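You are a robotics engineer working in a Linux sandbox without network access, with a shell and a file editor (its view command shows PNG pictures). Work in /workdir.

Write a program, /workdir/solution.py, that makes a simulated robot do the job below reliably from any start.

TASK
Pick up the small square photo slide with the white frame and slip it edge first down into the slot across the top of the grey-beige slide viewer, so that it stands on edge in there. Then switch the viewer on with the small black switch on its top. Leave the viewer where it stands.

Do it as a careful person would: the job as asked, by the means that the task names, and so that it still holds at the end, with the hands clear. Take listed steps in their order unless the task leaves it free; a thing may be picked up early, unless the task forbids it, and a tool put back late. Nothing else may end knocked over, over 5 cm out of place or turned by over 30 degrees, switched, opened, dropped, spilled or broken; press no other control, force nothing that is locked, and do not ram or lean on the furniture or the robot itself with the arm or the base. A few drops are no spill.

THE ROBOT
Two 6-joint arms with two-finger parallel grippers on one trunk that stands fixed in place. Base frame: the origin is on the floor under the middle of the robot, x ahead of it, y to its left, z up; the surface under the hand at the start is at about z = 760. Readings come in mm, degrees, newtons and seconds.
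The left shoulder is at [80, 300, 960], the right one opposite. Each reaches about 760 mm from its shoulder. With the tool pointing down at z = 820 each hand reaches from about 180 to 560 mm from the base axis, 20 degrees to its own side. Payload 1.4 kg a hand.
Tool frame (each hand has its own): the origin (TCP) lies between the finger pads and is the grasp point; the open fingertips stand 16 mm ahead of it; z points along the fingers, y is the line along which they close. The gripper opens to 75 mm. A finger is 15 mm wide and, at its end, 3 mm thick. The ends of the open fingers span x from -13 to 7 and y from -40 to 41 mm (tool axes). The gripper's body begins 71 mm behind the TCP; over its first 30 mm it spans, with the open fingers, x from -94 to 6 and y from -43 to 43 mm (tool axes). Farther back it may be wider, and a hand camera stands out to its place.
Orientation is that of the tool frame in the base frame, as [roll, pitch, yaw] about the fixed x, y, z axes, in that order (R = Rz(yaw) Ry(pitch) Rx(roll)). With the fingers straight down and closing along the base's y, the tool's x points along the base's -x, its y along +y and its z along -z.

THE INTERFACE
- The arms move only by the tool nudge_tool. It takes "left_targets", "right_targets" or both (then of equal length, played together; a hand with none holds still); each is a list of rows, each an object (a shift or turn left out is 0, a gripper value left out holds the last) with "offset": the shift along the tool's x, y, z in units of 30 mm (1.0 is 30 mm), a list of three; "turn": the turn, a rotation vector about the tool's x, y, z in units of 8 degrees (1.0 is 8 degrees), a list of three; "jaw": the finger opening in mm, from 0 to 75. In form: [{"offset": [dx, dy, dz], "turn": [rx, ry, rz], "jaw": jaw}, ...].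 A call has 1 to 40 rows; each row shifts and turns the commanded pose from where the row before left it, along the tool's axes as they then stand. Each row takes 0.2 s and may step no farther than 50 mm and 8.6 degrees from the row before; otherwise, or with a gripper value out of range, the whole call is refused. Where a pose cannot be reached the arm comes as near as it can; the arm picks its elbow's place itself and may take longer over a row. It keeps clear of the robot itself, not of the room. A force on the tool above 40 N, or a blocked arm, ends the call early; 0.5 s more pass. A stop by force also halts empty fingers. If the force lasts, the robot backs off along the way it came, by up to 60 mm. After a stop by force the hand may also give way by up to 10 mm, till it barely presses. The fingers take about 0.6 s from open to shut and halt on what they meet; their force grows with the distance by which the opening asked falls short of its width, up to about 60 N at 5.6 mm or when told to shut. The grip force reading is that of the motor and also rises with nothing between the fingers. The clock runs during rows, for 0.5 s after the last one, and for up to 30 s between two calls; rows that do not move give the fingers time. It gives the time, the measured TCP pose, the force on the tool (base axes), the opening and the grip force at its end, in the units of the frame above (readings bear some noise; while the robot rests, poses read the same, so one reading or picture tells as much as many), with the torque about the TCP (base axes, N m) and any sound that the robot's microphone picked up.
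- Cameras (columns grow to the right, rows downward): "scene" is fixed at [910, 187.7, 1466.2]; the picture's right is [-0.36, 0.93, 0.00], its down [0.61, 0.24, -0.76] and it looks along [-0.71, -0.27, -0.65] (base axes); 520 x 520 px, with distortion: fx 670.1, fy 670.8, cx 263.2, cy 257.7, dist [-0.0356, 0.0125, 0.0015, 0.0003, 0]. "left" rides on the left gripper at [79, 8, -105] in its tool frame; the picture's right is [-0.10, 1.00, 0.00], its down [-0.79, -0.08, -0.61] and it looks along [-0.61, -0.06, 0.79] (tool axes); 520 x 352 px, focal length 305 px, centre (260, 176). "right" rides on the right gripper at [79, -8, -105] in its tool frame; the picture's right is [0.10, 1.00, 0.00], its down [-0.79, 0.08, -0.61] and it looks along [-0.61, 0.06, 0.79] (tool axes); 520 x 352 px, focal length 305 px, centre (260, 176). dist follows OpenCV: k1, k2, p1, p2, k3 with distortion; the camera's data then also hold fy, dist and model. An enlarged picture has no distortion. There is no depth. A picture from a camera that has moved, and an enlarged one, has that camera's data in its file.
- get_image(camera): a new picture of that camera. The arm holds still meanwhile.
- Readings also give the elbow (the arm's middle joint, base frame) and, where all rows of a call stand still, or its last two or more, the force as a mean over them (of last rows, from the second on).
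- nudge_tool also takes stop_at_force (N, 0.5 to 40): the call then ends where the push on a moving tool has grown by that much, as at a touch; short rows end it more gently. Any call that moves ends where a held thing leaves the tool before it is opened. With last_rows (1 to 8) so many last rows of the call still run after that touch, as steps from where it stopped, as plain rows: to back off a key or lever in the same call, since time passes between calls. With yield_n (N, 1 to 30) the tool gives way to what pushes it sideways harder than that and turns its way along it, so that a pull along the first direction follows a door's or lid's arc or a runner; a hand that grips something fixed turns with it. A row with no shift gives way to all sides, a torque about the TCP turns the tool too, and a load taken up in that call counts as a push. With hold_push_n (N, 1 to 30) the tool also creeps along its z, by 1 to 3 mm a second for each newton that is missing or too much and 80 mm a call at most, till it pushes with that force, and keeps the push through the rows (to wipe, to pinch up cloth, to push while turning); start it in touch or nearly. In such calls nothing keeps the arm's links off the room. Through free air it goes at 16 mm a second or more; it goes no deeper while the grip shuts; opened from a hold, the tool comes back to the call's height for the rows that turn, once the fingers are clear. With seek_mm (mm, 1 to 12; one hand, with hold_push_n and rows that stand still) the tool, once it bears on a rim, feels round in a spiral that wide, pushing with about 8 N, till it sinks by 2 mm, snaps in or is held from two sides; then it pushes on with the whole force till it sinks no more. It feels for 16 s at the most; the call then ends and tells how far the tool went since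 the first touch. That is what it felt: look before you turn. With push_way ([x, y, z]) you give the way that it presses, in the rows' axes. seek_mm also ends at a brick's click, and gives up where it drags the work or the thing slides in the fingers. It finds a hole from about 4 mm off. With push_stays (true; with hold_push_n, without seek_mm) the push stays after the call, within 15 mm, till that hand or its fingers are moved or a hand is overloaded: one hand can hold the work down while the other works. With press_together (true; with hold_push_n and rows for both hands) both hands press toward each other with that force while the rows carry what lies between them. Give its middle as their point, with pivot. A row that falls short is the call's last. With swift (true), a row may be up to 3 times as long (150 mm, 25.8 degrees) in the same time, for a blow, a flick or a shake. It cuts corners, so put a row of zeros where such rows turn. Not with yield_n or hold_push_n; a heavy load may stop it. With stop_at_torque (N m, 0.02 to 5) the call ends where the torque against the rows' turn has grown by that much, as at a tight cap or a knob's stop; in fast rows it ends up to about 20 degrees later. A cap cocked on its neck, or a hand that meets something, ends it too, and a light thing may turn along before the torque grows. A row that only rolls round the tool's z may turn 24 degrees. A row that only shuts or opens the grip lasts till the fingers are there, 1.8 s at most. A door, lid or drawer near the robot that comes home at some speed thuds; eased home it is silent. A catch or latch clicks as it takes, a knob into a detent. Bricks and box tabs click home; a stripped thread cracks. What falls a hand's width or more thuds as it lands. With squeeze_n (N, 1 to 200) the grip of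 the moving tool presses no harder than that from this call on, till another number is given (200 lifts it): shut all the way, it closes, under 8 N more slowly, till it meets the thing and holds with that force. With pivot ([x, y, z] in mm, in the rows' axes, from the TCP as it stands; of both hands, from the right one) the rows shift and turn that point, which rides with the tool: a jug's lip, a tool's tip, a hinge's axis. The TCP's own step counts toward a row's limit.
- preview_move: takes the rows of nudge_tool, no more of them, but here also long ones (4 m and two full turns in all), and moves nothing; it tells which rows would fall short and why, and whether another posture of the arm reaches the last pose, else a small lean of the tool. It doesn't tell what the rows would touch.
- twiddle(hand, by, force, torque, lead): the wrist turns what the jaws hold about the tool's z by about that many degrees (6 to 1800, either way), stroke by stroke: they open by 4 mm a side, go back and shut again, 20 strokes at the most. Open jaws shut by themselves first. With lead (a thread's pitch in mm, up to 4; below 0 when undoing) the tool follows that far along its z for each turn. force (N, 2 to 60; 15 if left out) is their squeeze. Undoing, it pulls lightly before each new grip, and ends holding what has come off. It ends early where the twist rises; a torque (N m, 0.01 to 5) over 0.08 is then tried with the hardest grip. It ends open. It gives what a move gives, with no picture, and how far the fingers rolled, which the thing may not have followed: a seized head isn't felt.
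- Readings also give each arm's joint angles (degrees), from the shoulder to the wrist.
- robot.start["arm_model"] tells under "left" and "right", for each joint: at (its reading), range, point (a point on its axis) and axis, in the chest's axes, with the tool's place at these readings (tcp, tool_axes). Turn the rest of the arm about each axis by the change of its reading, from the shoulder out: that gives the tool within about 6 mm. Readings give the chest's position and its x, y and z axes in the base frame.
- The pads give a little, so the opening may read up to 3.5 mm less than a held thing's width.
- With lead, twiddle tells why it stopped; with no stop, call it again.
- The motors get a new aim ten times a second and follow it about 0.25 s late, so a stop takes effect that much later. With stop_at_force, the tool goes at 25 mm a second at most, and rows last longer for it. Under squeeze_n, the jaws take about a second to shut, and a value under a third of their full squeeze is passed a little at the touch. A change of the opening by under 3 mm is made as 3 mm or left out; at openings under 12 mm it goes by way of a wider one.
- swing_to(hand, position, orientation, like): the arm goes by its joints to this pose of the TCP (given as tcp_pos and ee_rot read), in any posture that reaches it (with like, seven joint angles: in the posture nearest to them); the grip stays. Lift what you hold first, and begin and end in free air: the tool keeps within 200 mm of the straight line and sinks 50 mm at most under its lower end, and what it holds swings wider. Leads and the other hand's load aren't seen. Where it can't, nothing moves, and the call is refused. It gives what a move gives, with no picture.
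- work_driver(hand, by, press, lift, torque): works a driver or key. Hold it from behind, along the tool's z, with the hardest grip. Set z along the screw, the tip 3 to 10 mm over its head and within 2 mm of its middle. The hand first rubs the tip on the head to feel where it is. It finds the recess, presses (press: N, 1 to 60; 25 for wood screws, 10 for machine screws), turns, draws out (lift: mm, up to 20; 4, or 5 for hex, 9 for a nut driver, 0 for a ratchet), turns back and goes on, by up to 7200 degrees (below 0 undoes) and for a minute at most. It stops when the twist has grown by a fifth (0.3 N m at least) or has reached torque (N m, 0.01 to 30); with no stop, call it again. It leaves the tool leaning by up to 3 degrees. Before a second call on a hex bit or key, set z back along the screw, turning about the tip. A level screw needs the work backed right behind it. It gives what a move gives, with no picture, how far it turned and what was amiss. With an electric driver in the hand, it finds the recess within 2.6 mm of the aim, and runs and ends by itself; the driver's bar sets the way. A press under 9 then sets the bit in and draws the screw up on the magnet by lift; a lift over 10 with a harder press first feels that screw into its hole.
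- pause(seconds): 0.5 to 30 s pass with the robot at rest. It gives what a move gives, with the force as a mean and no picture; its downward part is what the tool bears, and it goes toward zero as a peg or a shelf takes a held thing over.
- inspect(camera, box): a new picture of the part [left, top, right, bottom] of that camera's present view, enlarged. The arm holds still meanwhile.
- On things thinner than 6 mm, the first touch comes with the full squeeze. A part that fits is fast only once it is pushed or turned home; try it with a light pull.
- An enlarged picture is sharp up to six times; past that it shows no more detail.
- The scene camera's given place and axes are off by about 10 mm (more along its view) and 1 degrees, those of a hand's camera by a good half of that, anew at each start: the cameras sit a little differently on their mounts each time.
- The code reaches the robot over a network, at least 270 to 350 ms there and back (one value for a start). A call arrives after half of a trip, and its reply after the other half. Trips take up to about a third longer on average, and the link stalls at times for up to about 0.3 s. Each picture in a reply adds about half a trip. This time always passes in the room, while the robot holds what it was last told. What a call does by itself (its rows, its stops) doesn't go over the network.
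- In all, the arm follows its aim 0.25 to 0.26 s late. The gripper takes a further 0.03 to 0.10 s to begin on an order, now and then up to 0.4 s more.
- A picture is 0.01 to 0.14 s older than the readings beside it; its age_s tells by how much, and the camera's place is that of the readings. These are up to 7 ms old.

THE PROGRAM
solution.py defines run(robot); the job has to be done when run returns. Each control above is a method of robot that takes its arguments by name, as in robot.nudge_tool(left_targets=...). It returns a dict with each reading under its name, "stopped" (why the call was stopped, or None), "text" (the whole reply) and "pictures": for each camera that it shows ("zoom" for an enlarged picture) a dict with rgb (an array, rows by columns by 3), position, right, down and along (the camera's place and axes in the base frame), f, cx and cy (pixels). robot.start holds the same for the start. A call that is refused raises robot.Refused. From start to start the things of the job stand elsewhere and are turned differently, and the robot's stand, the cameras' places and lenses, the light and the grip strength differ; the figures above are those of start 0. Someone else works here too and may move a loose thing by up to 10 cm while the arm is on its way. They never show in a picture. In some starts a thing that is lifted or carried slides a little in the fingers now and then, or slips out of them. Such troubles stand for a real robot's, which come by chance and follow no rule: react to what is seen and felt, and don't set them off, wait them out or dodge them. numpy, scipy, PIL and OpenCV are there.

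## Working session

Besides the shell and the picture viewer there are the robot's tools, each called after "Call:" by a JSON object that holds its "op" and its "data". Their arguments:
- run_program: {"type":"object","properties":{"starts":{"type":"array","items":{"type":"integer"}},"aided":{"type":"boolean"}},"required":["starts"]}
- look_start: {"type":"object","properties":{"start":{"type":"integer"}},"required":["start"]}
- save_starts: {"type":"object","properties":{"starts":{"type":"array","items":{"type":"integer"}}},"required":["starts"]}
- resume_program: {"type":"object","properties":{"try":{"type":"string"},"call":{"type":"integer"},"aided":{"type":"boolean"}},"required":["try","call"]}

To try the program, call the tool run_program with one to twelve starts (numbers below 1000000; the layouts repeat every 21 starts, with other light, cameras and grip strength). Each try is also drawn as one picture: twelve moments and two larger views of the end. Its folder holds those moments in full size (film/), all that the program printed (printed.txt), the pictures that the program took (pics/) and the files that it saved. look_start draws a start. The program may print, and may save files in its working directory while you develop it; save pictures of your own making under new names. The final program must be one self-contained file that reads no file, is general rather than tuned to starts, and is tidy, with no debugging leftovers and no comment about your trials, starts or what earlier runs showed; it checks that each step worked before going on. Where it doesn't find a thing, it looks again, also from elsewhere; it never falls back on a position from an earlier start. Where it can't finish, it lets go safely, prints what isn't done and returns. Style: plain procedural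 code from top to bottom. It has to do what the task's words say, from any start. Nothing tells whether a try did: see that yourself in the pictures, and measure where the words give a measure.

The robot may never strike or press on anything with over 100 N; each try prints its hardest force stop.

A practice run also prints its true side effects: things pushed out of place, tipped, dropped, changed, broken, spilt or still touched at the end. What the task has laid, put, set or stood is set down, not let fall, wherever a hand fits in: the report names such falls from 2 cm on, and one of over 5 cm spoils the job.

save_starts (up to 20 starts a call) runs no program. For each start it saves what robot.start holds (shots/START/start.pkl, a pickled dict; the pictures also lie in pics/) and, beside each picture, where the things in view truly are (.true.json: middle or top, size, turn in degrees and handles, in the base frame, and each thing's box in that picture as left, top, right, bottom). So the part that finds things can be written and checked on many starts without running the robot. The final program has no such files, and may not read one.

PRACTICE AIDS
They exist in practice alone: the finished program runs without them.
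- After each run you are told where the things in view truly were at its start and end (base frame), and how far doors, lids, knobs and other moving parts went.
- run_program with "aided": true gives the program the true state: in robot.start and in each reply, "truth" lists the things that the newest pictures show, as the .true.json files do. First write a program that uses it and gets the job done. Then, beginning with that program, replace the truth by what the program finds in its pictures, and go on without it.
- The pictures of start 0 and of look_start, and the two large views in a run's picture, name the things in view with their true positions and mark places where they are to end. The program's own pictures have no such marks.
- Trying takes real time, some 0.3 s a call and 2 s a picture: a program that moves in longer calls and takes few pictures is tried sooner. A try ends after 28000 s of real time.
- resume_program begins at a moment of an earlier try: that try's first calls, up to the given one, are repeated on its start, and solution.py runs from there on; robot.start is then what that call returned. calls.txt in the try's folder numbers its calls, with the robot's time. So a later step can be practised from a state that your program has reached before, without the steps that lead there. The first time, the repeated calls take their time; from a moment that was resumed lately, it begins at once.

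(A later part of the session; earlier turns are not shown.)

View /workdir/pics/scenes0.png

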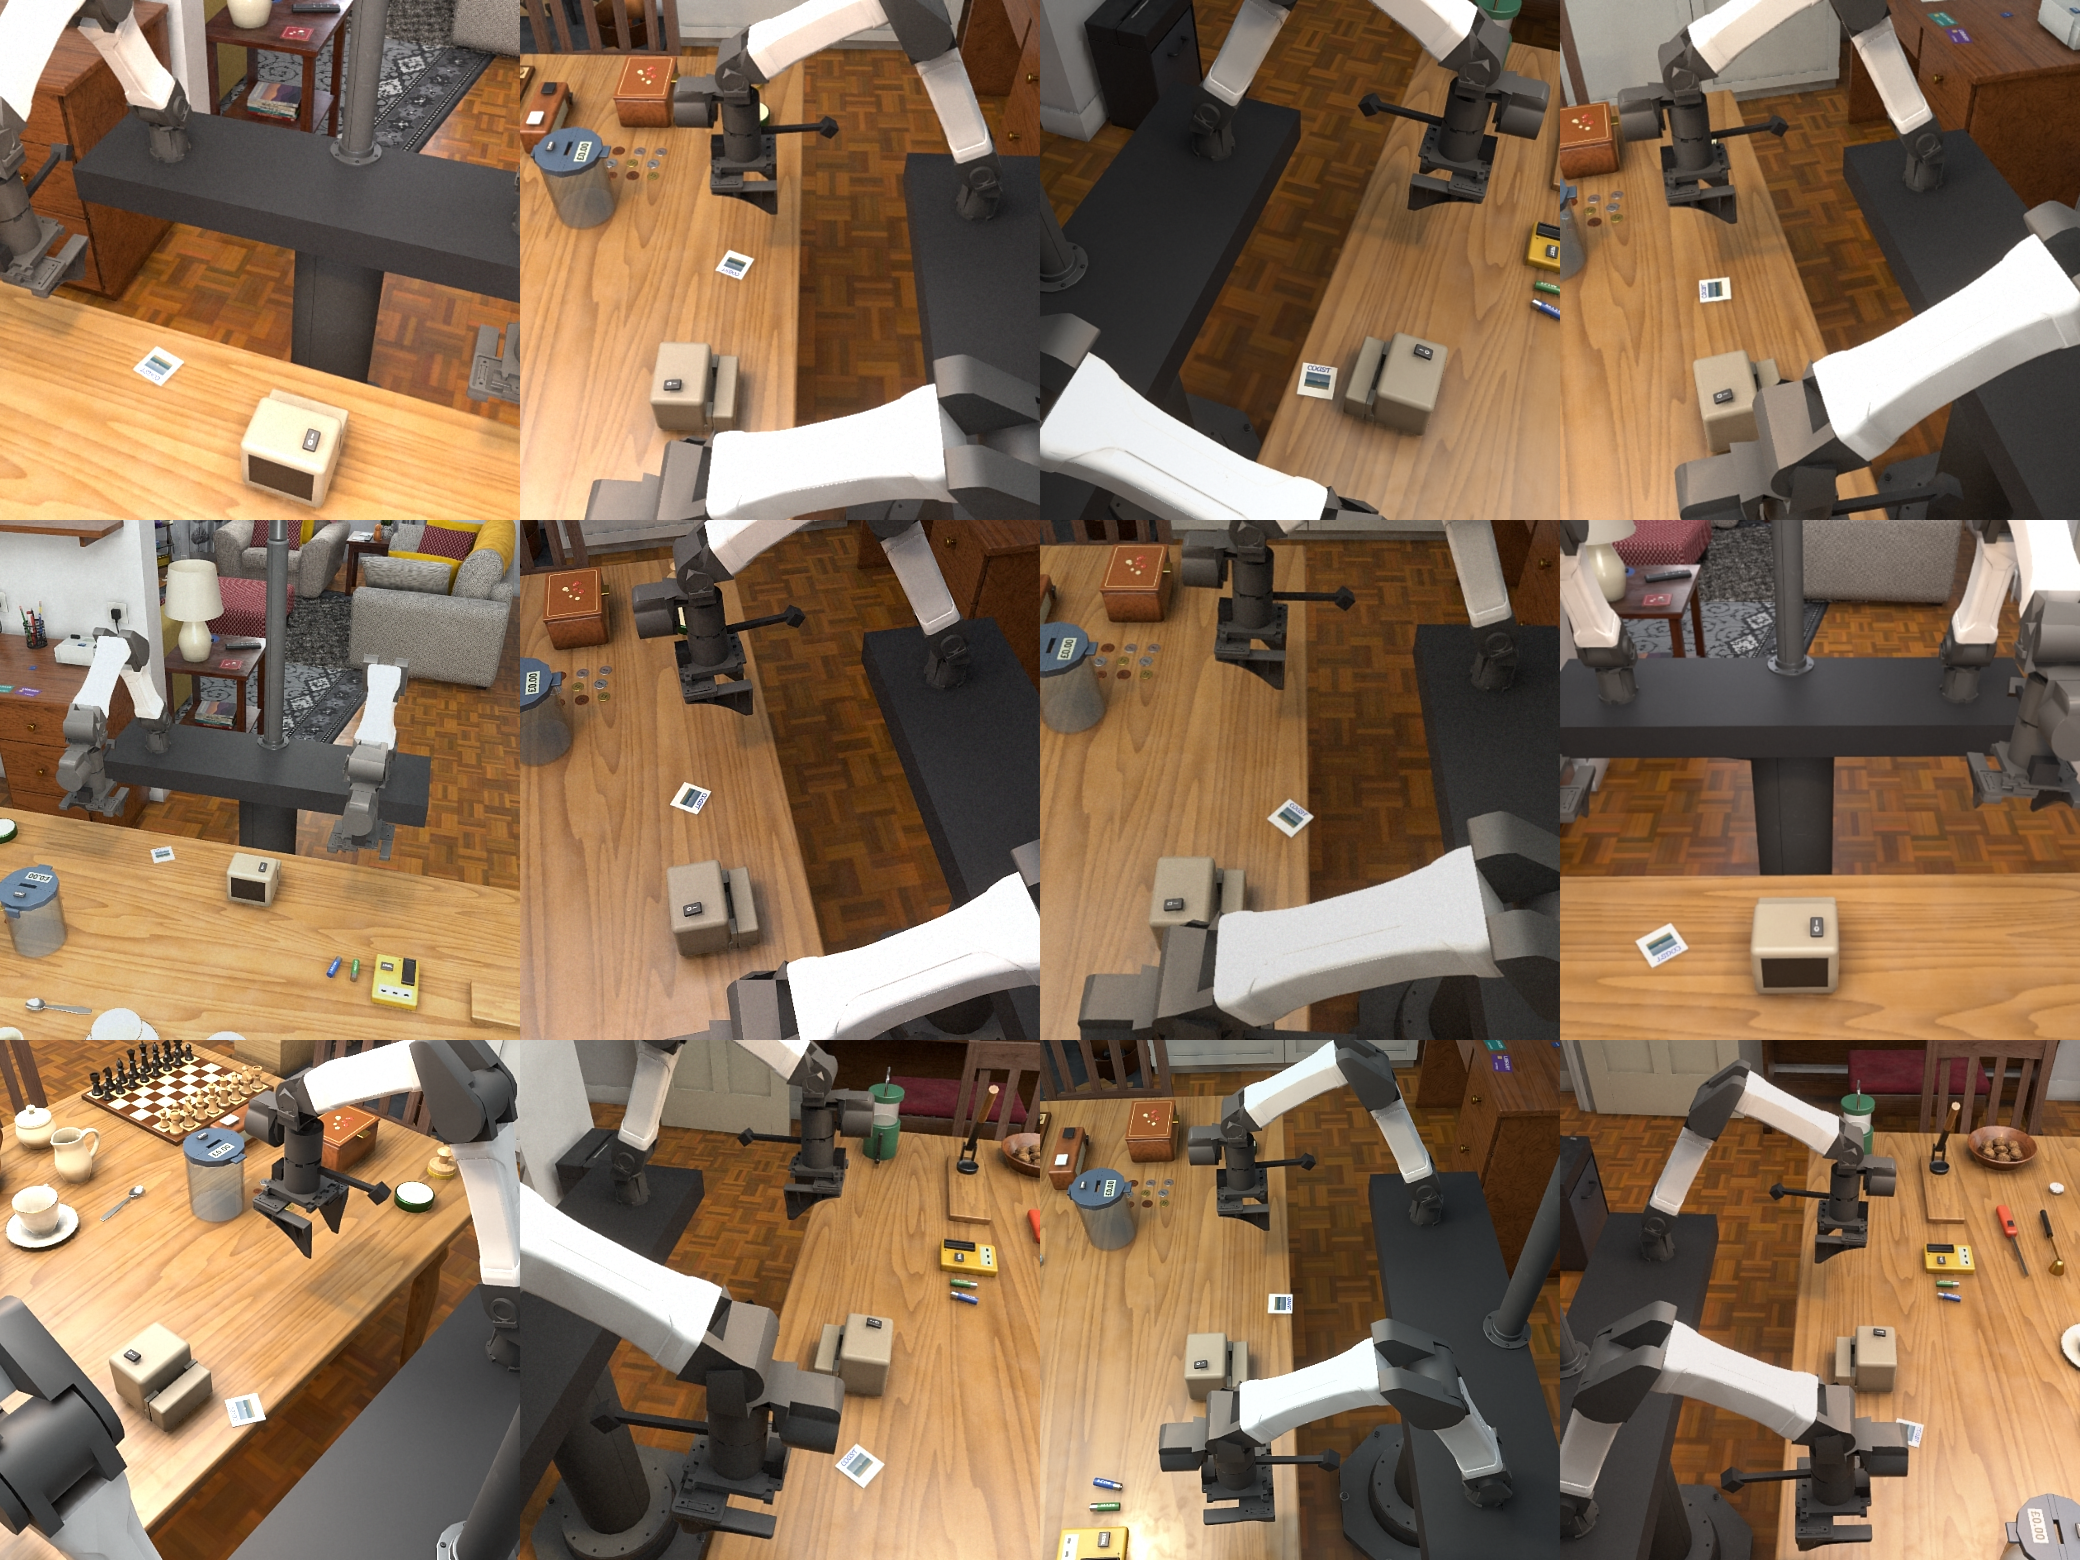

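View /workdir/pics/scenes1.png

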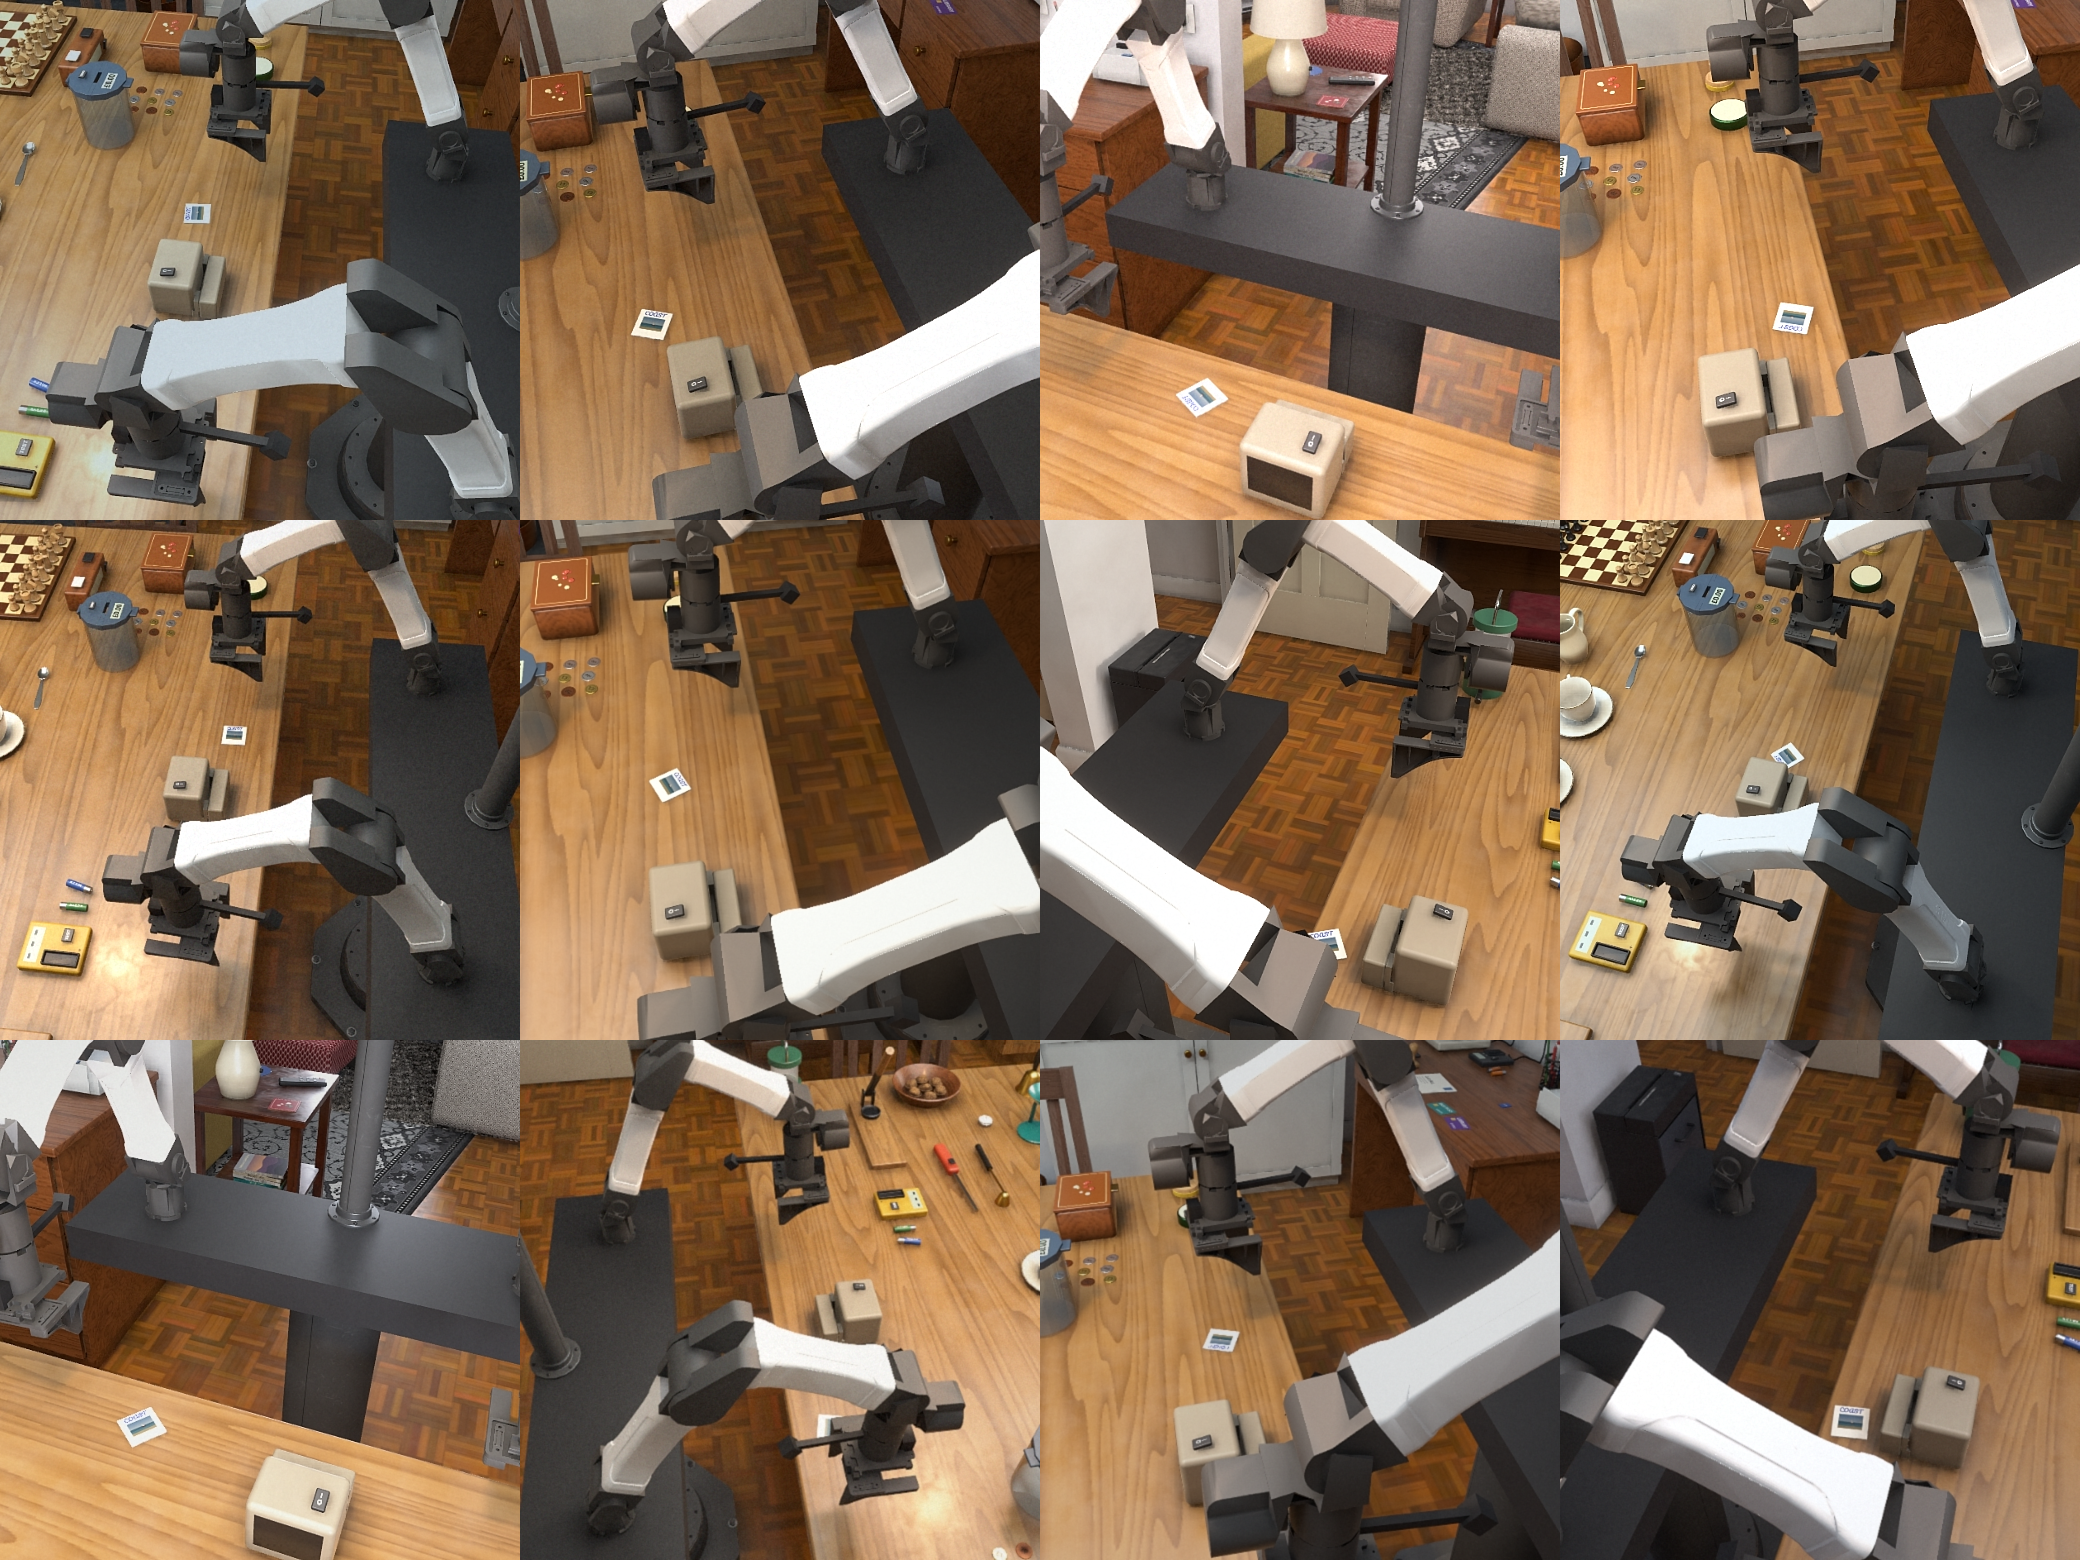

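```bash
mkdir -p /workdir/dev && cd /workdir && cat > dev/kin.py <<'EOF'
import pickle, numpy as np
from scipy.spatial.transform import Rotation as Rot
from scipy.optimize import least_squares
M=pickle.load(open('/workdir/shots/0/start.pkl','rb'))['arm_model']
def fk(hand,q,model=M,pts=False):
    m=model[hand]; R=np.eye(3); t=np.zeros(3); P=[]
    for i in range(7):
        a=np.array(m['axis'][i]); p=np.array(m['point'][i])
        P.append(R@p+t+[0,0,960])
        if np.linalg.norm(a)<.5: continue
        Ri=Rot.from_rotvec(a/np.linalg.norm(a)*np.radians(q[i]-m['at'][i])).as_matrix()
        t=R@(p-Ri@p)+t; R=R@Ri
    out=(R@np.array(m['tcp'])+t+[0,0,960], R@np.array(m['tool_axes']).T)
    return out+(P,) if pts else out
def ik(hand,p,R,q0=None):
    m=M[hand]; idx=[0,1,3,4,5,6]
    lo=np.array([m['range'][i][0] for i in idx]); hi=np.array([m['range'][i][1] for i in idx])
    q0=np.array(m['at'] if q0 is None else q0,float)
    def full(x):
        q=np.zeros(7); q[idx]=x; return q
    def res(x):
        pp,RR=fk(hand,full(x)); return np.r_[pp-p, 200*Rot.from_matrix(RR@R.T).as_rotvec()]
    r=least_squares(res,np.clip(q0[idx],lo+.1,hi-.1),bounds=(lo,hi))
    return full(r.x), np.linalg.norm(r.fun)
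def tool(az,lean):
    """tool x points (horizontally) along azimuth az; lean>0 tilts the fingers toward that azimuth"""
    d=np.array([np.cos(np.radians(az)),np.sin(np.radians(az)),0]); up=np.array([0,0,1.]); l=np.radians(lean)
    z=np.sin(l)*d-np.cos(l)*up; x=np.cos(l)*d+np.sin(l)*up
    return np.c_[x,np.cross(z,x),z]
EOF
cat > dev/t1.py <<'EOF'
from kin import *
np.set_printoptions(precision=0,suppress=True,linewidth=200)
print('insert')
for hand in ['right','left']:
  for x,y in [(421,20),(421,70),(471,-30),(471,70),(521,20),(521,70)]:
    for lean in [-45,-55,-65,-90]:
        q,e=ik(hand,np.array([x-8,y,835.]),tool(180,lean)); print(hand,x,y,lean,q,round(e,1))
print('pick')
for x,y in [(328,-35),(376,10),(384,-172),(462,-241),(575,-154),(570,-67),(467,-77)]:
  for lean in [25,35]:
    s=''
    for az in range(45,360,15):
        R=tool(az,lean); d=np.array([np.cos(np.radians(az)),np.sin(np.radians(az)),0])
        q,e=ik('right',np.array([x,y,760.])-16*R[:,2]-15*d,R)
        s+= f'{az:4d}' if e<1 else '   .'
    print(x,y,lean,s)
EOF
cd dev && time python3 t1.py
```

```text
insert
right 421 20 -45 [ 50.  33.   0. 103.  11. 123.  40.] 0.0
right 421 20 -55 [ 53.  32.   0. 112.  -4. 131.  37.] 0.0
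right 421 20 -65 [ 55.  33.   0. 119. -23. 138.  31.] 0.0
right 421 20 -90 [ 60.  52.   0. 126. -88. 150.   0.] 0.1
right 421 70 -45 [ 54.  41.   0.  89.  20. 125.  44.] 0.0
right 421 70 -55 [ 57.  39.   0.  98.   5. 133.  41.] 0.0
right 421 70 -65 [ 59.  40.   0. 106. -13. 141.  35.] 0.0
right 421 70 -90 [ 63.  56.   0. 114. -80. 153.  -0.] 0.0
right 471 -30 -45 [ 40.  32.   0. 105.   5. 117.  31.] 0.0
right 471 -30 -55 [ 43.  31.   0. 115. -12. 124.  28.] 0.0
right 471 -30 -65 [ 45.  33.   0. 122. -32. 130.  23.] 0.0
right 471 -30 -90 [ 49.  50.   0. 129. -88. 139.   1.] 3.2
right 471 70 -45 [ 49.  47.   0.  79.  21. 123.  40.] 0.0
right 471 70 -55 [ 52.  44.   0.  90.   5. 130.  36.] 0.0
right 471 70 -65 [ 54.  44.   0.  98. -14. 137.  30.] 0.0
right 471 70 -90 [ 57.  58.   0. 107. -75. 147.  -0.] 0.0
right 521 20 -45 [ 41.  46.   0.  81.  16. 118.  32.] 0.0
right 521 20 -55 [ 43.  43.   0.  92.  -2. 124.  28.] 0.0
right 521 20 -65 [ 45.  43.   0. 101. -22. 130.  23.] 0.0
right 521 20 -90 [ 48.  57.   0. 110. -77. 138.  -0.] 0.0
right 521 70 -45 [ 45.  55.   0.  65.  25. 120.  36.] 0.0
right 521 70 -55 [ 47.  51.   0.  78.   7. 127.  32.] 0.0
right 521 70 -65 [ 49.  50.   0.  88. -13. 133.  26.] 0.0
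right 521 70 -90 [ 52.  61.   0.  98. -69. 142.  -0.] 0.0
left 421 20 -45 [ 46.  27.   0. 113.   5. 121.  37.] 0.0
left 421 20 -55 [ 49.  27.   0. 121. -11. 128.  34.] 0.0
left 421 20 -65 [ 52.  29.   0. 128. -30. 135.  28.] 0.0
left 421 20 -90 [ 56.  47.   0. 134. -88. 147.   3.] 7.9
left 421 70 -45 [ 41.  21.   0. 123.  -1. 118.  31.] 0.0
left 421 70 -55 [ 44.  21.   0. 132. -18. 124.  29.] 0.0
left 421 70 -65 [ 46.  24.   0. 139. -38. 131.  24.] 0.0
left 421 70 -90 [ 51.  42.   0. 144. -88. 142.   6.] 17.9
left 471 -30 -45 [ 46.  40.   0.  91.  14. 121.  36.] 0.0
left 471 -30 -55 [ 48.  39.   0. 101.  -3. 128.  33.] 0.0
left 471 -30 -65 [ 51.  39.   0. 109. -22. 134.  27.] 0.0
left 471 -30 -90 [ 54.  55.   0. 116. -81. 144.  -0.] 0.0
left 471 70 -45 [ 36.  28.   0. 113.   0. 115.  27.] 0.0
left 471 70 -55 [ 38.  27.   0. 122. -17. 120.  24.] 0.0
left 471 70 -65 [ 40.  29.   0. 130. -37. 126.  20.] 0.0
left 471 70 -90 [ 44.  46.   0. 136. -88. 135.   3.] 11.0
left 521 20 -45 [ 37.  41.   0.  91.  10. 115.  28.] 0.0
left 521 20 -55 [ 39.  39.   0. 102.  -8. 121.  25.] 0.0
left 521 20 -65 [ 41.  39.   0. 110. -28. 127.  20.] 0.0
left 521 20 -90 [ 44.  54.   0. 118. -82. 134.  -0.] 0.0
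left 521 70 -45 [ 32.  35.   0. 101.   3. 112.  24.] 0.0
left 521 70 -55 [ 34.  34.   0. 111. -15. 117.  21.] 0.0
left 521 70 -65 [ 36.  35.   0. 120. -34. 122.  17.] 0.0
left 521 70 -90 [ 39.  52.   0. 127. -88. 129.   0.] 1.0
pick
328 -35 25    .   .   .   . 105 120 135 150 165 180   .   .   .   . 255 270 285 300 315 330 345
328 -35 35    .   .   .  90 105 120 135 150 165   .   .   .   .   .   .   . 285 300 315 330 345
376 10 25    .   .   .   . 105 120 135 150   .   .   .   .   .   .   .   .   . 300 315 330 345
376 10 35    .   .   .   . 105 120 135   .   .   .   .   .   .   .   .   .   . 300 315 330 345
384 -172 25    .   .  75  90 105 120 135 150 165 180 195 210 225 240 255 270 285 300 315 330   .
384 -172 35    .   .  75  90 105 120 135 150   .   .   .   .   .   . 255 270 285 300 315 330   .
462 -241 25    .  60  75  90 105 120 135   .   .   .   .   .   . 240 255 270 285 300 315   .   .
462 -241 35    .  60  75  90 105 120   .   .   .   .   .   .   .   . 255 270 285 300 315   .   .
575 -154 25    .   .  75  90   .   .   .   .   .   .   .   .   .   .   .   .   . 300 315   .   .
575 -154 35    .   .  75  90   .   .   .   .   .   .   .   .   .   .   .   .   . 300 315   .   .
570 -67 25    .   .   .  90   .   .   .   .   .   .   .   .   .   .   .   .   .   . 315 330   .
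570 -67 35    .   .   .  90   .   .   .   .   .   .   .   .   .   .   .   .   .   . 315 330   .
467 -77 25    .   .   .  90 105 120 135   .   .   .   .   .   .   .   .   . 285 300 315 330   .
467 -77 35    .   .   .  90 105 120   .   .   .   .   .   .   .   .   .   .   . 300 315 330   .
real	0m5.578s
user	0m5.627s
sys	0m0.052s
```

```bash
cd /workdir && cat > solution.py <<'EOF'
import numpy as np, cv2, json
from scipy.spatial.transform import Rotation as Rot

def tool(az,lean):
    d=np.array([np.cos(np.radians(az)),np.sin(np.radians(az)),0]); up=np.array([0,0,1.]); l=np.radians(lean)
    z=np.sin(l)*d-np.cos(l)*up; x=np.cos(l)*d+np.sin(l)*up
    return np.c_[x,np.cross(z,x),z]
def pose(r,h): return np.array(r[h+'_tcp_pos']), Rot.from_euler('xyz',r[h+'_ee_rot'],degrees=True).as_matrix()
def rows(p0,R0,p1,R1,step=30,ang=8):
    rv=Rot.from_matrix(R0.T@R1).as_rotvec()
    n=int(max(1,np.ceil(np.linalg.norm(p1-p0)/step),np.ceil(np.degrees(np.linalg.norm(rv))/ang)))
    out=[]
    for i in range(n):
        R=R0@Rot.from_rotvec(rv*i/n).as_matrix()
        out.append({'offset':list(R.T@(p1-p0)/n/30),'turn':list(np.degrees(rv)/n/8)})
    return out
def run(robot):
    r=robot.start
    T={t['name']:t for t in r['truth']}
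    v=np.array(T['slide viewer']['centre'])
    cmd={h:pose(r,h) for h in ['left','right']}
    def go(h,p,R,**kw):
        r=robot.nudge_tool(**{h+'_targets':rows(*cmd[h],np.array(p,float),R)},**kw)
        cmd[h]=(np.array(p,float),R)
        pp,RR=pose(r,h)
        print(h,'t',r['time'],'err',np.round(pp-p,1),np.round(np.degrees(Rot.from_matrix(RR@R.T).as_rotvec()),1),r[h+'_contact_force'],r['stopped'],list(r['pictures']))
        return r
    for i in range(3):
        r=robot.nudge_tool(right_targets=[{}]); print(r['text'])
    def shots(h):
        r=robot.get_image(camera=h)
        r=robot.inspect(camera=h,box=[130,0,390,176])
        print({k:(x.shape if k=='rgb' else x) for k,x in r['pictures']['zoom'].items()})
    go('right',[v[0]-40,v[1]-100,920],tool(180,0))
    go('right',[v[0]+40,v[1],900],tool(180,0)); shots('right')
    go('right',[v[0],v[1],900],tool(180,0)); shots('right')
    go('right',[v[0]-30,v[1],900],tool(180,30)); shots('right')
    go('right',[v[0]-60,v[1],880],tool(180,-25)); shots('right')
    go('right',[v[0]-80,v[1],880],tool(180,-55)); shots('right')
    go('right',[v[0]-20,v[1]-120,900],tool(180,0))
    go('right',[v[0]-20,v[1]-120,880],tool(270,-35)); shots('right')
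    go('right',[v[0]-20,v[1]-110,860],tool(270,-55)); shots('right')
    robot.get_image(camera='scene')
    robot.get_image(camera='left')
EOF
```

```text
(no output)
```

Call:
{"op": "run_program", "data": {"starts": [1], "aided": true}}

```text
start 1: the program ran to its end; ended at 30 s after 28 calls; force stops 0; side effects: none; picture: runs/004_start1/film.png
truly, at the start (base frame, mm): photo slide middle [462.0, -241.0, 761.0], turned -22.0 degrees; slide viewer slot top [471.0, 20.0, 782.0], turned 90.0 degrees; slide viewer switch middle [519.0, 45.0, 849.0], turned to -0.0 degrees (shut 0.0, open 24.0); battery tester button middle [670.0, 330.0, 784.0], slid to -0.0 (shut 0.0, open 2.0); slide viewer middle [493.0, 20.0, 802.0], turned 90.0 degrees; rechargeable battery middle [680.0, 270.0, 767.0], turned 90.0 degrees; rechargeable battery middle [680.0, 230.0, 767.0], turned -105.0 degrees; coin middle [640.0, -460.0, 761.0], turned -30.0 degrees; battery tester middle [690.0, 350.0, 773.0], turned -90.0 degrees; coin middle [645.0, -496.0, 761.0], turned -30.0 degrees; coin middle [680.0, -460.0, 761.0], turned -30.0 degrees; coin middle [635.0, -532.0, 761.0], turned -30.0 degrees; money jar lid middle [749.0, -370.0, 898.0], turned to -0.0 degrees (shut 0.0, open 110.0); tin of metal polish middle [460.0, -640.0, 771.0], turned -90.0 degrees; counting money jar middle [755.0, -370.0, 830.0], turned -90.0 degrees; coin middle [688.0, -496.0, 761.0], turned -30.0 degrees
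truly, at the end (base frame, mm): photo slide middle [462.0, -241.0, 761.0], turned -22.0 degrees; slide viewer slot top [471.0, 20.0, 782.0], turned 90.0 degrees; slide viewer switch middle [519.0, 45.0, 849.0], turned to -0.0 degrees (shut 0.0, open 24.0); slide viewer middle [493.0, 20.0, 802.0], turned 90.0 degrees; battery tester button middle [670.0, 330.0, 784.0], slid to -0.0 (shut 0.0, open 2.0); rechargeable battery middle [680.0, 270.0, 767.0], turned 90.0 degrees; rechargeable battery middle [680.0, 230.0, 767.0], turned -105.0 degrees; battery tester middle [690.0, 350.0, 773.0], turned -90.0 degrees; coin middle [640.0, -460.0, 761.0], turned -30.0 degrees; money jar lid middle [749.0, -370.0, 898.0], turned to -0.0 degrees (shut 0.0, open 110.0); counting money jar middle [755.0, -370.0, 830.0], turned -90.0 degrees; coin middle [680.0, -460.0, 761.0], turned -30.0 degrees; coin middle [645.0, -496.0, 761.0], turned -30.0 degrees; money jar zero button middle [780.0, -370.0, 909.0], slid to -0.0 (shut 0.0, open 2.0); coin middle [721.0, -460.0, 761.0], turned -30.0 degrees; coin middle [635.0, -532.0, 761.0], turned -30.0 degrees
truly, parts that move: slide viewer switch turns from 0 (shut) to 24 (open) degrees: -0 at the start, -0 to -0 on the way, -0 at the end; battery tester button slides from 0 (shut) to 2 (open) mm: -0 at the start, -0 to -0 on the way, -0 at the end; money jar lid turns from 0 (shut) to 110 (open) degrees: -0 at the start, -0 to -0 on the way, -0 at the end; money jar zero button slides from 0 (shut) to 2 (open) mm: -0 at the start, -0 to -0 on the way, -0 at the end
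2  2. ] [ 0.6 -0.9  0.2] [-11.0, -6.0, -2.2] None []
right t 6.8 err [ -79.1 -102.3   22.2] [ 0.6 -1.   0.2] [-7.4, -4.6, -1.9] None []
{'position': array([ 373.4,  -90.9, 1024.8]), 'right': array([-0.1011,  0.9948,  0.0095]), 'down': array([0.7761, 0.0729, 0.6263]), 'along': array([ 0.6224,  0.0708, -0.7795]), 'f': 610.3, 'cx': 260.0, 'cy': 352.0, 'age_s': 0.027, 'rgb': (352, 520, 3)}
right t 9.2 err [ -80.3 -101.8   15.9] [-0.   0.2  0.1] [7.7, 4.0, 2.4] None []
{'position': array([ 334.3,  -89.3, 1020.5]), 'right': array([-0.1007,  0.9949,  0.0014]), 'down': array([0.7896, 0.0791, 0.6084]), 'along': array([ 0.6053,  0.0624, -0.7936]), 'f': 610.3, 'cx': 260.0, 'cy': 352.0, 'age_s': 0.029, 'rgb': (352, 520, 3)}
right t 11.6 err [ -61.6 -100.4   20.8] [  0.5 -22.4   0. ] [-5.0, -1.9, -1.3] None []
{'position': array([ 336.9,  -89.3, 1034.5]), 'right': array([-0.1002,  0.9947,  0.0226]), 'down': array([0.8609, 0.0754, 0.5033]), 'along': array([ 0.4989,  0.0699, -0.8638]), 'f': 610.3, 'cx': 260.0, 'cy': 352.0, 'age_s': 0.027, 'rgb': (352, 520, 3)}
right t 15.0 err [ -50.9 -100.5    4.9] [  0.5 -21.   -0.1] [3.5, 3.5, -0.3] None []
{'position': array([252.2, -87.9, 900.3]), 'right': array([-0.0677,  0.9958, -0.0619]), 'down': array([0.1068, 0.069 , 0.9919]), 'along': array([ 0.992 ,  0.0605, -0.111 ]), 'f': 610.3, 'cx': 260.0, 'cy': 352.0, 'age_s': 0.035, 'rgb': (352, 520, 3)}
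right t 17.8 err [-48.9 -99.2   3. ] [  0.8 -21.4   0.1] [-0.4, 1.2, 2.9] None []
{'position': array([244.4, -86.9, 830.7]), 'right': array([-0.0281,  0.9963, -0.0812]), 'down': array([-0.4102,  0.0627,  0.9098]), 'along': array([0.9116, 0.0588, 0.4068]), 'f': 610.3, 'cx': 260.0, 'cy': 352.0, 'age_s': 0.041, 'rgb': (352, 520, 3)}
right t 21.2 err [ -61.5 -100.2   21.8] [  0.3 -22.   -0.1] [-6.1, -2.6, -1.9] None []
right t 24.6 err [ -55.4 -101.    22.9] [ -0.1 -21.8  -0.1] [-6.2, -0.8, -1.1] None []
{'position': array([ 409.1, -325.7,  943. ]), 'right': array([-0.9035, -0.0768, -0.4217]), 'down': array([-0.4246,  0.2948,  0.856 ]), 'along': array([ 0.0586,  0.9525, -0.2989]), 'f': 610.3, 'cx': 260.0, 'cy': 352.0, 'age_s': 0.054, 'rgb': (352, 520, 3)}
right t 27.1 err [ -47.8 -101.    24.9] [ -0.2 -21.5  -0.3] [-0.8, 0.9, 1.2] None []
{'position': array([ 432.9, -321.8,  883.4]), 'right': array([-0.8972, -0.0515, -0.4387]), 'down': array([-0.4367, -0.0458,  0.8985]), 'along': array([-0.0662,  0.9976,  0.0186]), 'f': 610.3, 'cx': 260.0, 'cy': 352.0, 'age_s': 0.043, 'rgb': (352, 520, 3)}
```

```bash
cd /workdir; ls -R runs/004_start1 | head -80; grep -v -E "^(left|chest|right_(moment|grip|elbow))" runs/004_start1/printed.txt | cut -c1-250 | head -60; cat runs/004_start1/calls.txt | cut -c1-200 | head -40
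```

```text
runs/004_start1:
calls.txt
film
film.png
pics
printed.txt
solution.py

runs/004_start1/film:
00_0s.png
01_6s.png
02_6s.png
03_12s.png
04_12s.png
05_18s.png
06_18s.png
07_25s.png
08_25s.png
09_29s.png
10_29s.png
11_30s.png

runs/004_start1/pics:
000_left.json
000_left.png
000_right.json
000_right.png
000_scene.json
000_scene.png
007_right.json
007_right.png
008_zoom.json
008_zoom.png
010_right.json
010_right.png
011_zoom.json
011_zoom.png
014_right.json
014_right.png
015_zoom.json
015_zoom.png
017_right.json
017_right.png
018_zoom.json
018_zoom.png
021_right.json
021_right.png
022_zoom.json
022_zoom.png
026_right.json
026_right.png
027_zoom.json
027_zoom.png
029_right.json
029_right.png
030_zoom.json
030_zoom.png
031_scene.json
031_scene.png
032_left.json
032_left.png
time: 1.0
right_tcp_pos: [397.5, -299.5, 884.2]
right_ee_rot: [-179.6, 0.1, -179.5]
right_contact_force: [0.2, 0.7, 0.6]
right_mean force: [0.32, -0.05, 0.12]
right_joint angles: [0.3, 26.8, 0.0, 93.3, 59.8, 90.4, -0.2]
right joints allow a turn about the tool's z of: [120.0, -120.0]
time: 2.0
right_tcp_pos: [397.5, -299.5, 884.2]
right_ee_rot: [-179.6, 0.1, -179.5]
right_contact_force: [0.1, 0.2, -0.1]
right_mean force: [-0.25, 0.12, 0.26]
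right_joint angles: [0.3, 26.8, 0.0, 93.3, 59.8, 90.4, -0.2]
right joints allow a turn about the tool's z of: [120.0, -120.0]
time: 3.1
right_tcp_pos: [397.5, -299.5, 884.2]
right_ee_rot: [-179.6, 0.1, -179.5]
right_contact_force: [0.1, -0.2, 0.0]
right_mean force: [0.11, 0.27, 0.19]
right_joint angles: [0.3, 26.8, 0.0, 93.3, 59.8, 90.4, -0.2]
right joints allow a turn about the tool's z of: [120.0, -120.0]
right t 5.7 err [ 0.5 -2.2  2. ] [ 0.6 -0.9  0.2] [-11.0, -6.0, -2.2] None []
right t 6.8 err [ -79.1 -102.3   22.2] [ 0.6 -1.   0.2] [-7.4, -4.6, -1.9] None []
{'position': array([ 373.4,  -90.9, 1024.8]), 'right': array([-0.1011,  0.9948,  0.0095]), 'down': array([0.7761, 0.0729, 0.6263]), 'along': array([ 0.6224,  0.0708, -0.7795]), 'f': 610.3, 'cx': 260.0, 'cy': 352.0, 'age_s': 0.027, 'rgb': (352, 520, 3
right t 9.2 err [ -80.3 -101.8   15.9] [-0.   0.2  0.1] [7.7, 4.0, 2.4] None []
{'position': array([ 334.3,  -89.3, 1020.5]), 'right': array([-0.1007,  0.9949,  0.0014]), 'down': array([0.7896, 0.0791, 0.6084]), 'along': array([ 0.6053,  0.0624, -0.7936]), 'f': 610.3, 'cx': 260.0, 'cy': 352.0, 'age_s': 0.029, 'rgb': (352, 520, 3
right t 11.6 err [ -61.6 -100.4   20.8] [  0.5 -22.4   0. ] [-5.0, -1.9, -1.3] None []
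{'position': array([ 336.9,  -89.3, 1034.5]), 'right': array([-0.1002,  0.9947,  0.0226]), 'down': array([0.8609, 0.0754, 0.5033]), 'along': array([ 0.4989,  0.0699, -0.8638]), 'f': 610.3, 'cx': 260.0, 'cy': 352.0, 'age_s': 0.027, 'rgb': (352, 520, 3
right t 15.0 err [ -50.9 -100.5    4.9] [  0.5 -21.   -0.1] [3.5, 3.5, -0.3] None []
{'position': array([252.2, -87.9, 900.3]), 'right': array([-0.0677,  0.9958, -0.0619]), 'down': array([0.1068, 0.069 , 0.9919]), 'along': array([ 0.992 ,  0.0605, -0.111 ]), 'f': 610.3, 'cx': 260.0, 'cy': 352.0, 'age_s': 0.035, 'rgb': (352, 520, 3)}
right t 17.8 err [-48.9 -99.2   3. ] [  0.8 -21.4   0.1] [-0.4, 1.2, 2.9] None []
{'position': array([244.4, -86.9, 830.7]), 'right': array([-0.0281,  0.9963, -0.0812]), 'down': array([-0.4102,  0.0627,  0.9098]), 'along': array([0.9116, 0.0588, 0.4068]), 'f': 610.3, 'cx': 260.0, 'cy': 352.0, 'age_s': 0.041, 'rgb': (352, 520, 3)}
right t 21.2 err [ -61.5 -100.2   21.8] [  0.3 -22.   -0.1] [-6.1, -2.6, -1.9] None []
right t 24.6 err [ -55.4 -101.    22.9] [ -0.1 -21.8  -0.1] [-6.2, -0.8, -1.1] None []
{'position': array([ 409.1, -325.7,  943. ]), 'right': array([-0.9035, -0.0768, -0.4217]), 'down': array([-0.4246,  0.2948,  0.856 ]), 'along': array([ 0.0586,  0.9525, -0.2989]), 'f': 610.3, 'cx': 260.0, 'cy': 352.0, 'age_s': 0.054, 'rgb': (352, 520
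right t 27.1 err [ -47.8 -101.    24.9] [ -0.2 -21.5  -0.3] [-0.8, 0.9, 1.2] None []
{'position': array([ 432.9, -321.8,  883.4]), 'right': array([-0.8972, -0.0515, -0.4387]), 'down': array([-0.4367, -0.0458,  0.8985]), 'along': array([-0.0662,  0.9976,  0.0186]), 'f': 610.3, 'cx': 260.0, 'cy': 352.0, 'age_s': 0.043, 'rgb': (352, 520
1 1.0 s nudge_tool
2 2.0 s nudge_tool
3 3.1 s nudge_tool
4 5.7 s nudge_tool
5 6.8 s nudge_tool
6 7.1 s get_image
7 7.7 s inspect
8 9.2 s nudge_tool
9 9.6 s get_image
10 10.1 s inspect
11 11.6 s nudge_tool
12 12.0 s get_image
13 12.5 s inspect
14 15.0 s nudge_tool
15 15.4 s get_image
16 16.0 s inspect
17 17.8 s nudge_tool
18 18.2 s get_image
19 18.8 s inspect
20 21.2 s nudge_tool
21 24.6 s nudge_tool
22 24.9 s get_image
23 25.5 s inspect
24 27.1 s nudge_tool
25 27.5 s get_image
26 28.1 s inspect
27 28.6 s get_image
28 29.2 s get_image
```

```bash
cd /workdir; python3 - <<'EOF'
s=open('solution.py').read()
s=s.replace("""        cmd[h]=(np.array(p,float),R)
""","""        cmd[h]=(np.array(p,float),R)
        print('TEXT',[l for l in r['text'].split('\\n') if not l.startswith(('left','chest'))])
        print('KEYS',[k for k in r if not k.startswith(('left','chest'))])
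""")
s=s.replace("""    for i in range(3):
        r=robot.nudge_tool(right_targets=[{}]); print(r['text'])
""","")
i=s.index("    go('right',[v[0],v[1],900]")
s=s[:i]
s+="""    print(robot.preview_move(right_targets=[{'offset':[-3,3,0]}])['text'])
    print(robot.preview_move(right_targets=[{'offset':[-13,3,0]}]))
"""
open('solution.py','w').write(s)
EOF
```

```text
(no output)
```

Call:
{"op": "run_program", "data": {"starts": [1], "aided": true}}

```text
start 1: the program ran to its end; ended at 6 s after 6 calls; force stops 0; side effects: none; picture: runs/005_start1/film.png
truly, at the start (base frame, mm): photo slide middle [462.0, -241.0, 761.0], turned -22.0 degrees; slide viewer slot top [471.0, 20.0, 782.0], turned 90.0 degrees; slide viewer switch middle [519.0, 45.0, 849.0], turned to -0.0 degrees (shut 0.0, open 24.0); battery tester button middle [670.0, 330.0, 784.0], slid to -0.0 (shut 0.0, open 2.0); slide viewer middle [493.0, 20.0, 802.0], turned 90.0 degrees; rechargeable battery middle [680.0, 270.0, 767.0], turned 90.0 degrees; rechargeable battery middle [680.0, 230.0, 767.0], turned -105.0 degrees; coin middle [640.0, -460.0, 761.0], turned -30.0 degrees; battery tester middle [690.0, 350.0, 773.0], turned -90.0 degrees; coin middle [645.0, -496.0, 761.0], turned -30.0 degrees; coin middle [680.0, -460.0, 761.0], turned -30.0 degrees; coin middle [635.0, -532.0, 761.0], turned -30.0 degrees; money jar lid middle [749.0, -370.0, 898.0], turned to -0.0 degrees (shut 0.0, open 110.0); tin of metal polish middle [460.0, -640.0, 771.0], turned -90.0 degrees; counting money jar middle [755.0, -370.0, 830.0], turned -90.0 degrees; coin middle [688.0, -496.0, 761.0], turned -30.0 degrees
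truly, at the end (base frame, mm): photo slide middle [462.0, -241.0, 761.0], turned -22.0 degrees; slide viewer slot top [471.0, 20.0, 782.0], turned 90.0 degrees; slide viewer switch middle [519.0, 45.0, 849.0], turned to -0.0 degrees (shut 0.0, open 24.0); slide viewer middle [493.0, 20.0, 802.0], turned 90.0 degrees; battery tester button middle [670.0, 330.0, 784.0], slid to -0.0 (shut 0.0, open 2.0); rechargeable battery middle [680.0, 270.0, 767.0], turned 90.0 degrees; rechargeable battery middle [680.0, 230.0, 767.0], turned -105.0 degrees; battery tester middle [690.0, 350.0, 773.0], turned -90.0 degrees; money jar lid middle [749.0, -370.0, 898.0], turned to -0.0 degrees (shut 0.0, open 110.0); counting money jar middle [755.0, -370.0, 830.0], turned -90.0 degrees; money jar zero button middle [780.0, -370.0, 909.0], slid to -0.0 (shut 0.0, open 2.0)
truly, parts that move: slide viewer switch turns from 0 (shut) to 24 (open) degrees: -0 at the start, -0 to -0 on the way, -0 at the end; battery tester button slides from 0 (shut) to 2 (open) mm: -0 at the start, -0 to -0 on the way, -0 at the end; money jar lid turns from 0 (shut) to 110 (open) degrees: -0 at the start, -0 to -0 on the way, -0 at the end; money jar zero button slides from 0 (shut) to 2 (open) mm: -0 at the start, -0 to -0 on the way, -0 at the end
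s at the shoulder); short by 126.0 mm and 0.0 degrees; no clear posture reaches the last pose from here; it does with the tool turned by [21.0, -21.0, 0.0] degrees about the base axes)
{'stopped': None, 'text': 'right hand would fall short: row 1 (row 1: joint 4 at its end (1 is at the shoulder); short by 399.0 mm and 0.0 degrees; no clear posture reaches the last pose from here)', 'right hand would fall short': 'row 1 (row 1: joint 4 at its end (1 is at the shoulder); short by 399.0 mm and 0.0 degrees; no clear posture reaches the last pose from here)', 'truth': [{'name': 'photo slide', 'centre': [462.0, -241.0, 761.0], 'size': [50.0, 50.0, 3.0], 'yaw': -22.0, 'tilt': 0, 'foot_top_z': [760.0, 763.0]}, {'name': 'slide viewer slot', 'top': [471.0, 20.0, 782.0], 'size': [56.0, 7.0], 'yaw': 90.0}, {'name': 'slide viewer switch', 'centre': [519.0, 45.0, 849.0], 'handles': [[510.0, 45.0, 853.0]], 'moves': 'turns', 'axis': [0.0, -1.0, 0.0], 'pivot': [518.0, 45.0, 845.0], 'now': -0.0, 'shut_open': [0.0, 24.0]}, {'name': 'slide viewer', 'centre': [493.0, 20.0, 802.0], 'size': [100.0, 112.0, 85.0], 'yaw': 90.0, 'tilt': 0, 'foot_top_z': [760.0, 845.0]}, {'name': 'battery tester button', 'centre': [670.0, 330.0, 784.0], 'handles': [[670.0, 330.0, 786.0]], 'moves': 'slides', 'axis': [0.0, 0.0, -1.0], 'now': -0.0, 'shut_open': [0.0, 2.0]}, {'name': 'rechargeable battery', 'centre': [680.0, 270.0, 767.0], 'size': [14.0, 50.0, 14.0], 'yaw': 90.0, 'tilt': 0, 'foot_top_z': [760.0, 774.0]}, {'name': 'rechargeable battery', 'centre': [680.0, 230.0, 767.0], 'size': [14.0, 50.0, 14.0], 'yaw': -105.0, 'tilt': 0, 'foot_top_z': [760.0, 774.0]}, {'name': 'battery tester', 'centre': [690.0, 350.0, 773.0], 'size': [85.0, 110.0, 27.0], 'yaw': -90.0, 'tilt': 0, 'foot_top_z': [760.0, 787.0]}, {'name':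 'money jar lid', 'centre': [749.0, -370.0, 898.0], 'handles': [[684.0, -370.0, 898.0]], 'moves': 'turns', 'axis': [0.0, 1.0, 0.0], 'pivot': [811.0, -370.0, 896.0], 'now': -0.0, 'shut_open': [0.0, 110.0]}, {'name': 'counting money jar', 'centre': [755.0, -370.0, 830.0], 'size': [112.0, 120.0, 140.0], 'yaw': -90.0, 'tilt': 0, 'foot_top_z': [760.0, 900.0]}, {'name': 'money jar zero button', 'centre': [780.0, -370.0, 909.0], 'handles': [[780.0, -370.0, 911.0]], 'moves': 'slides', 'axis': [0.0, 0.0, -1.0], 'now': -0.0, 'shut_open': [0.0, 2.0]}, {'name': 'coin', 'centre': [640.0, -460.0, 761.0], 'size': [23.0, 23.0, 3.0], 'yaw': -30.0, 'tilt': 0, 'foot_top_z': [760.0, 763.0]}], 'pictures': {}}
```

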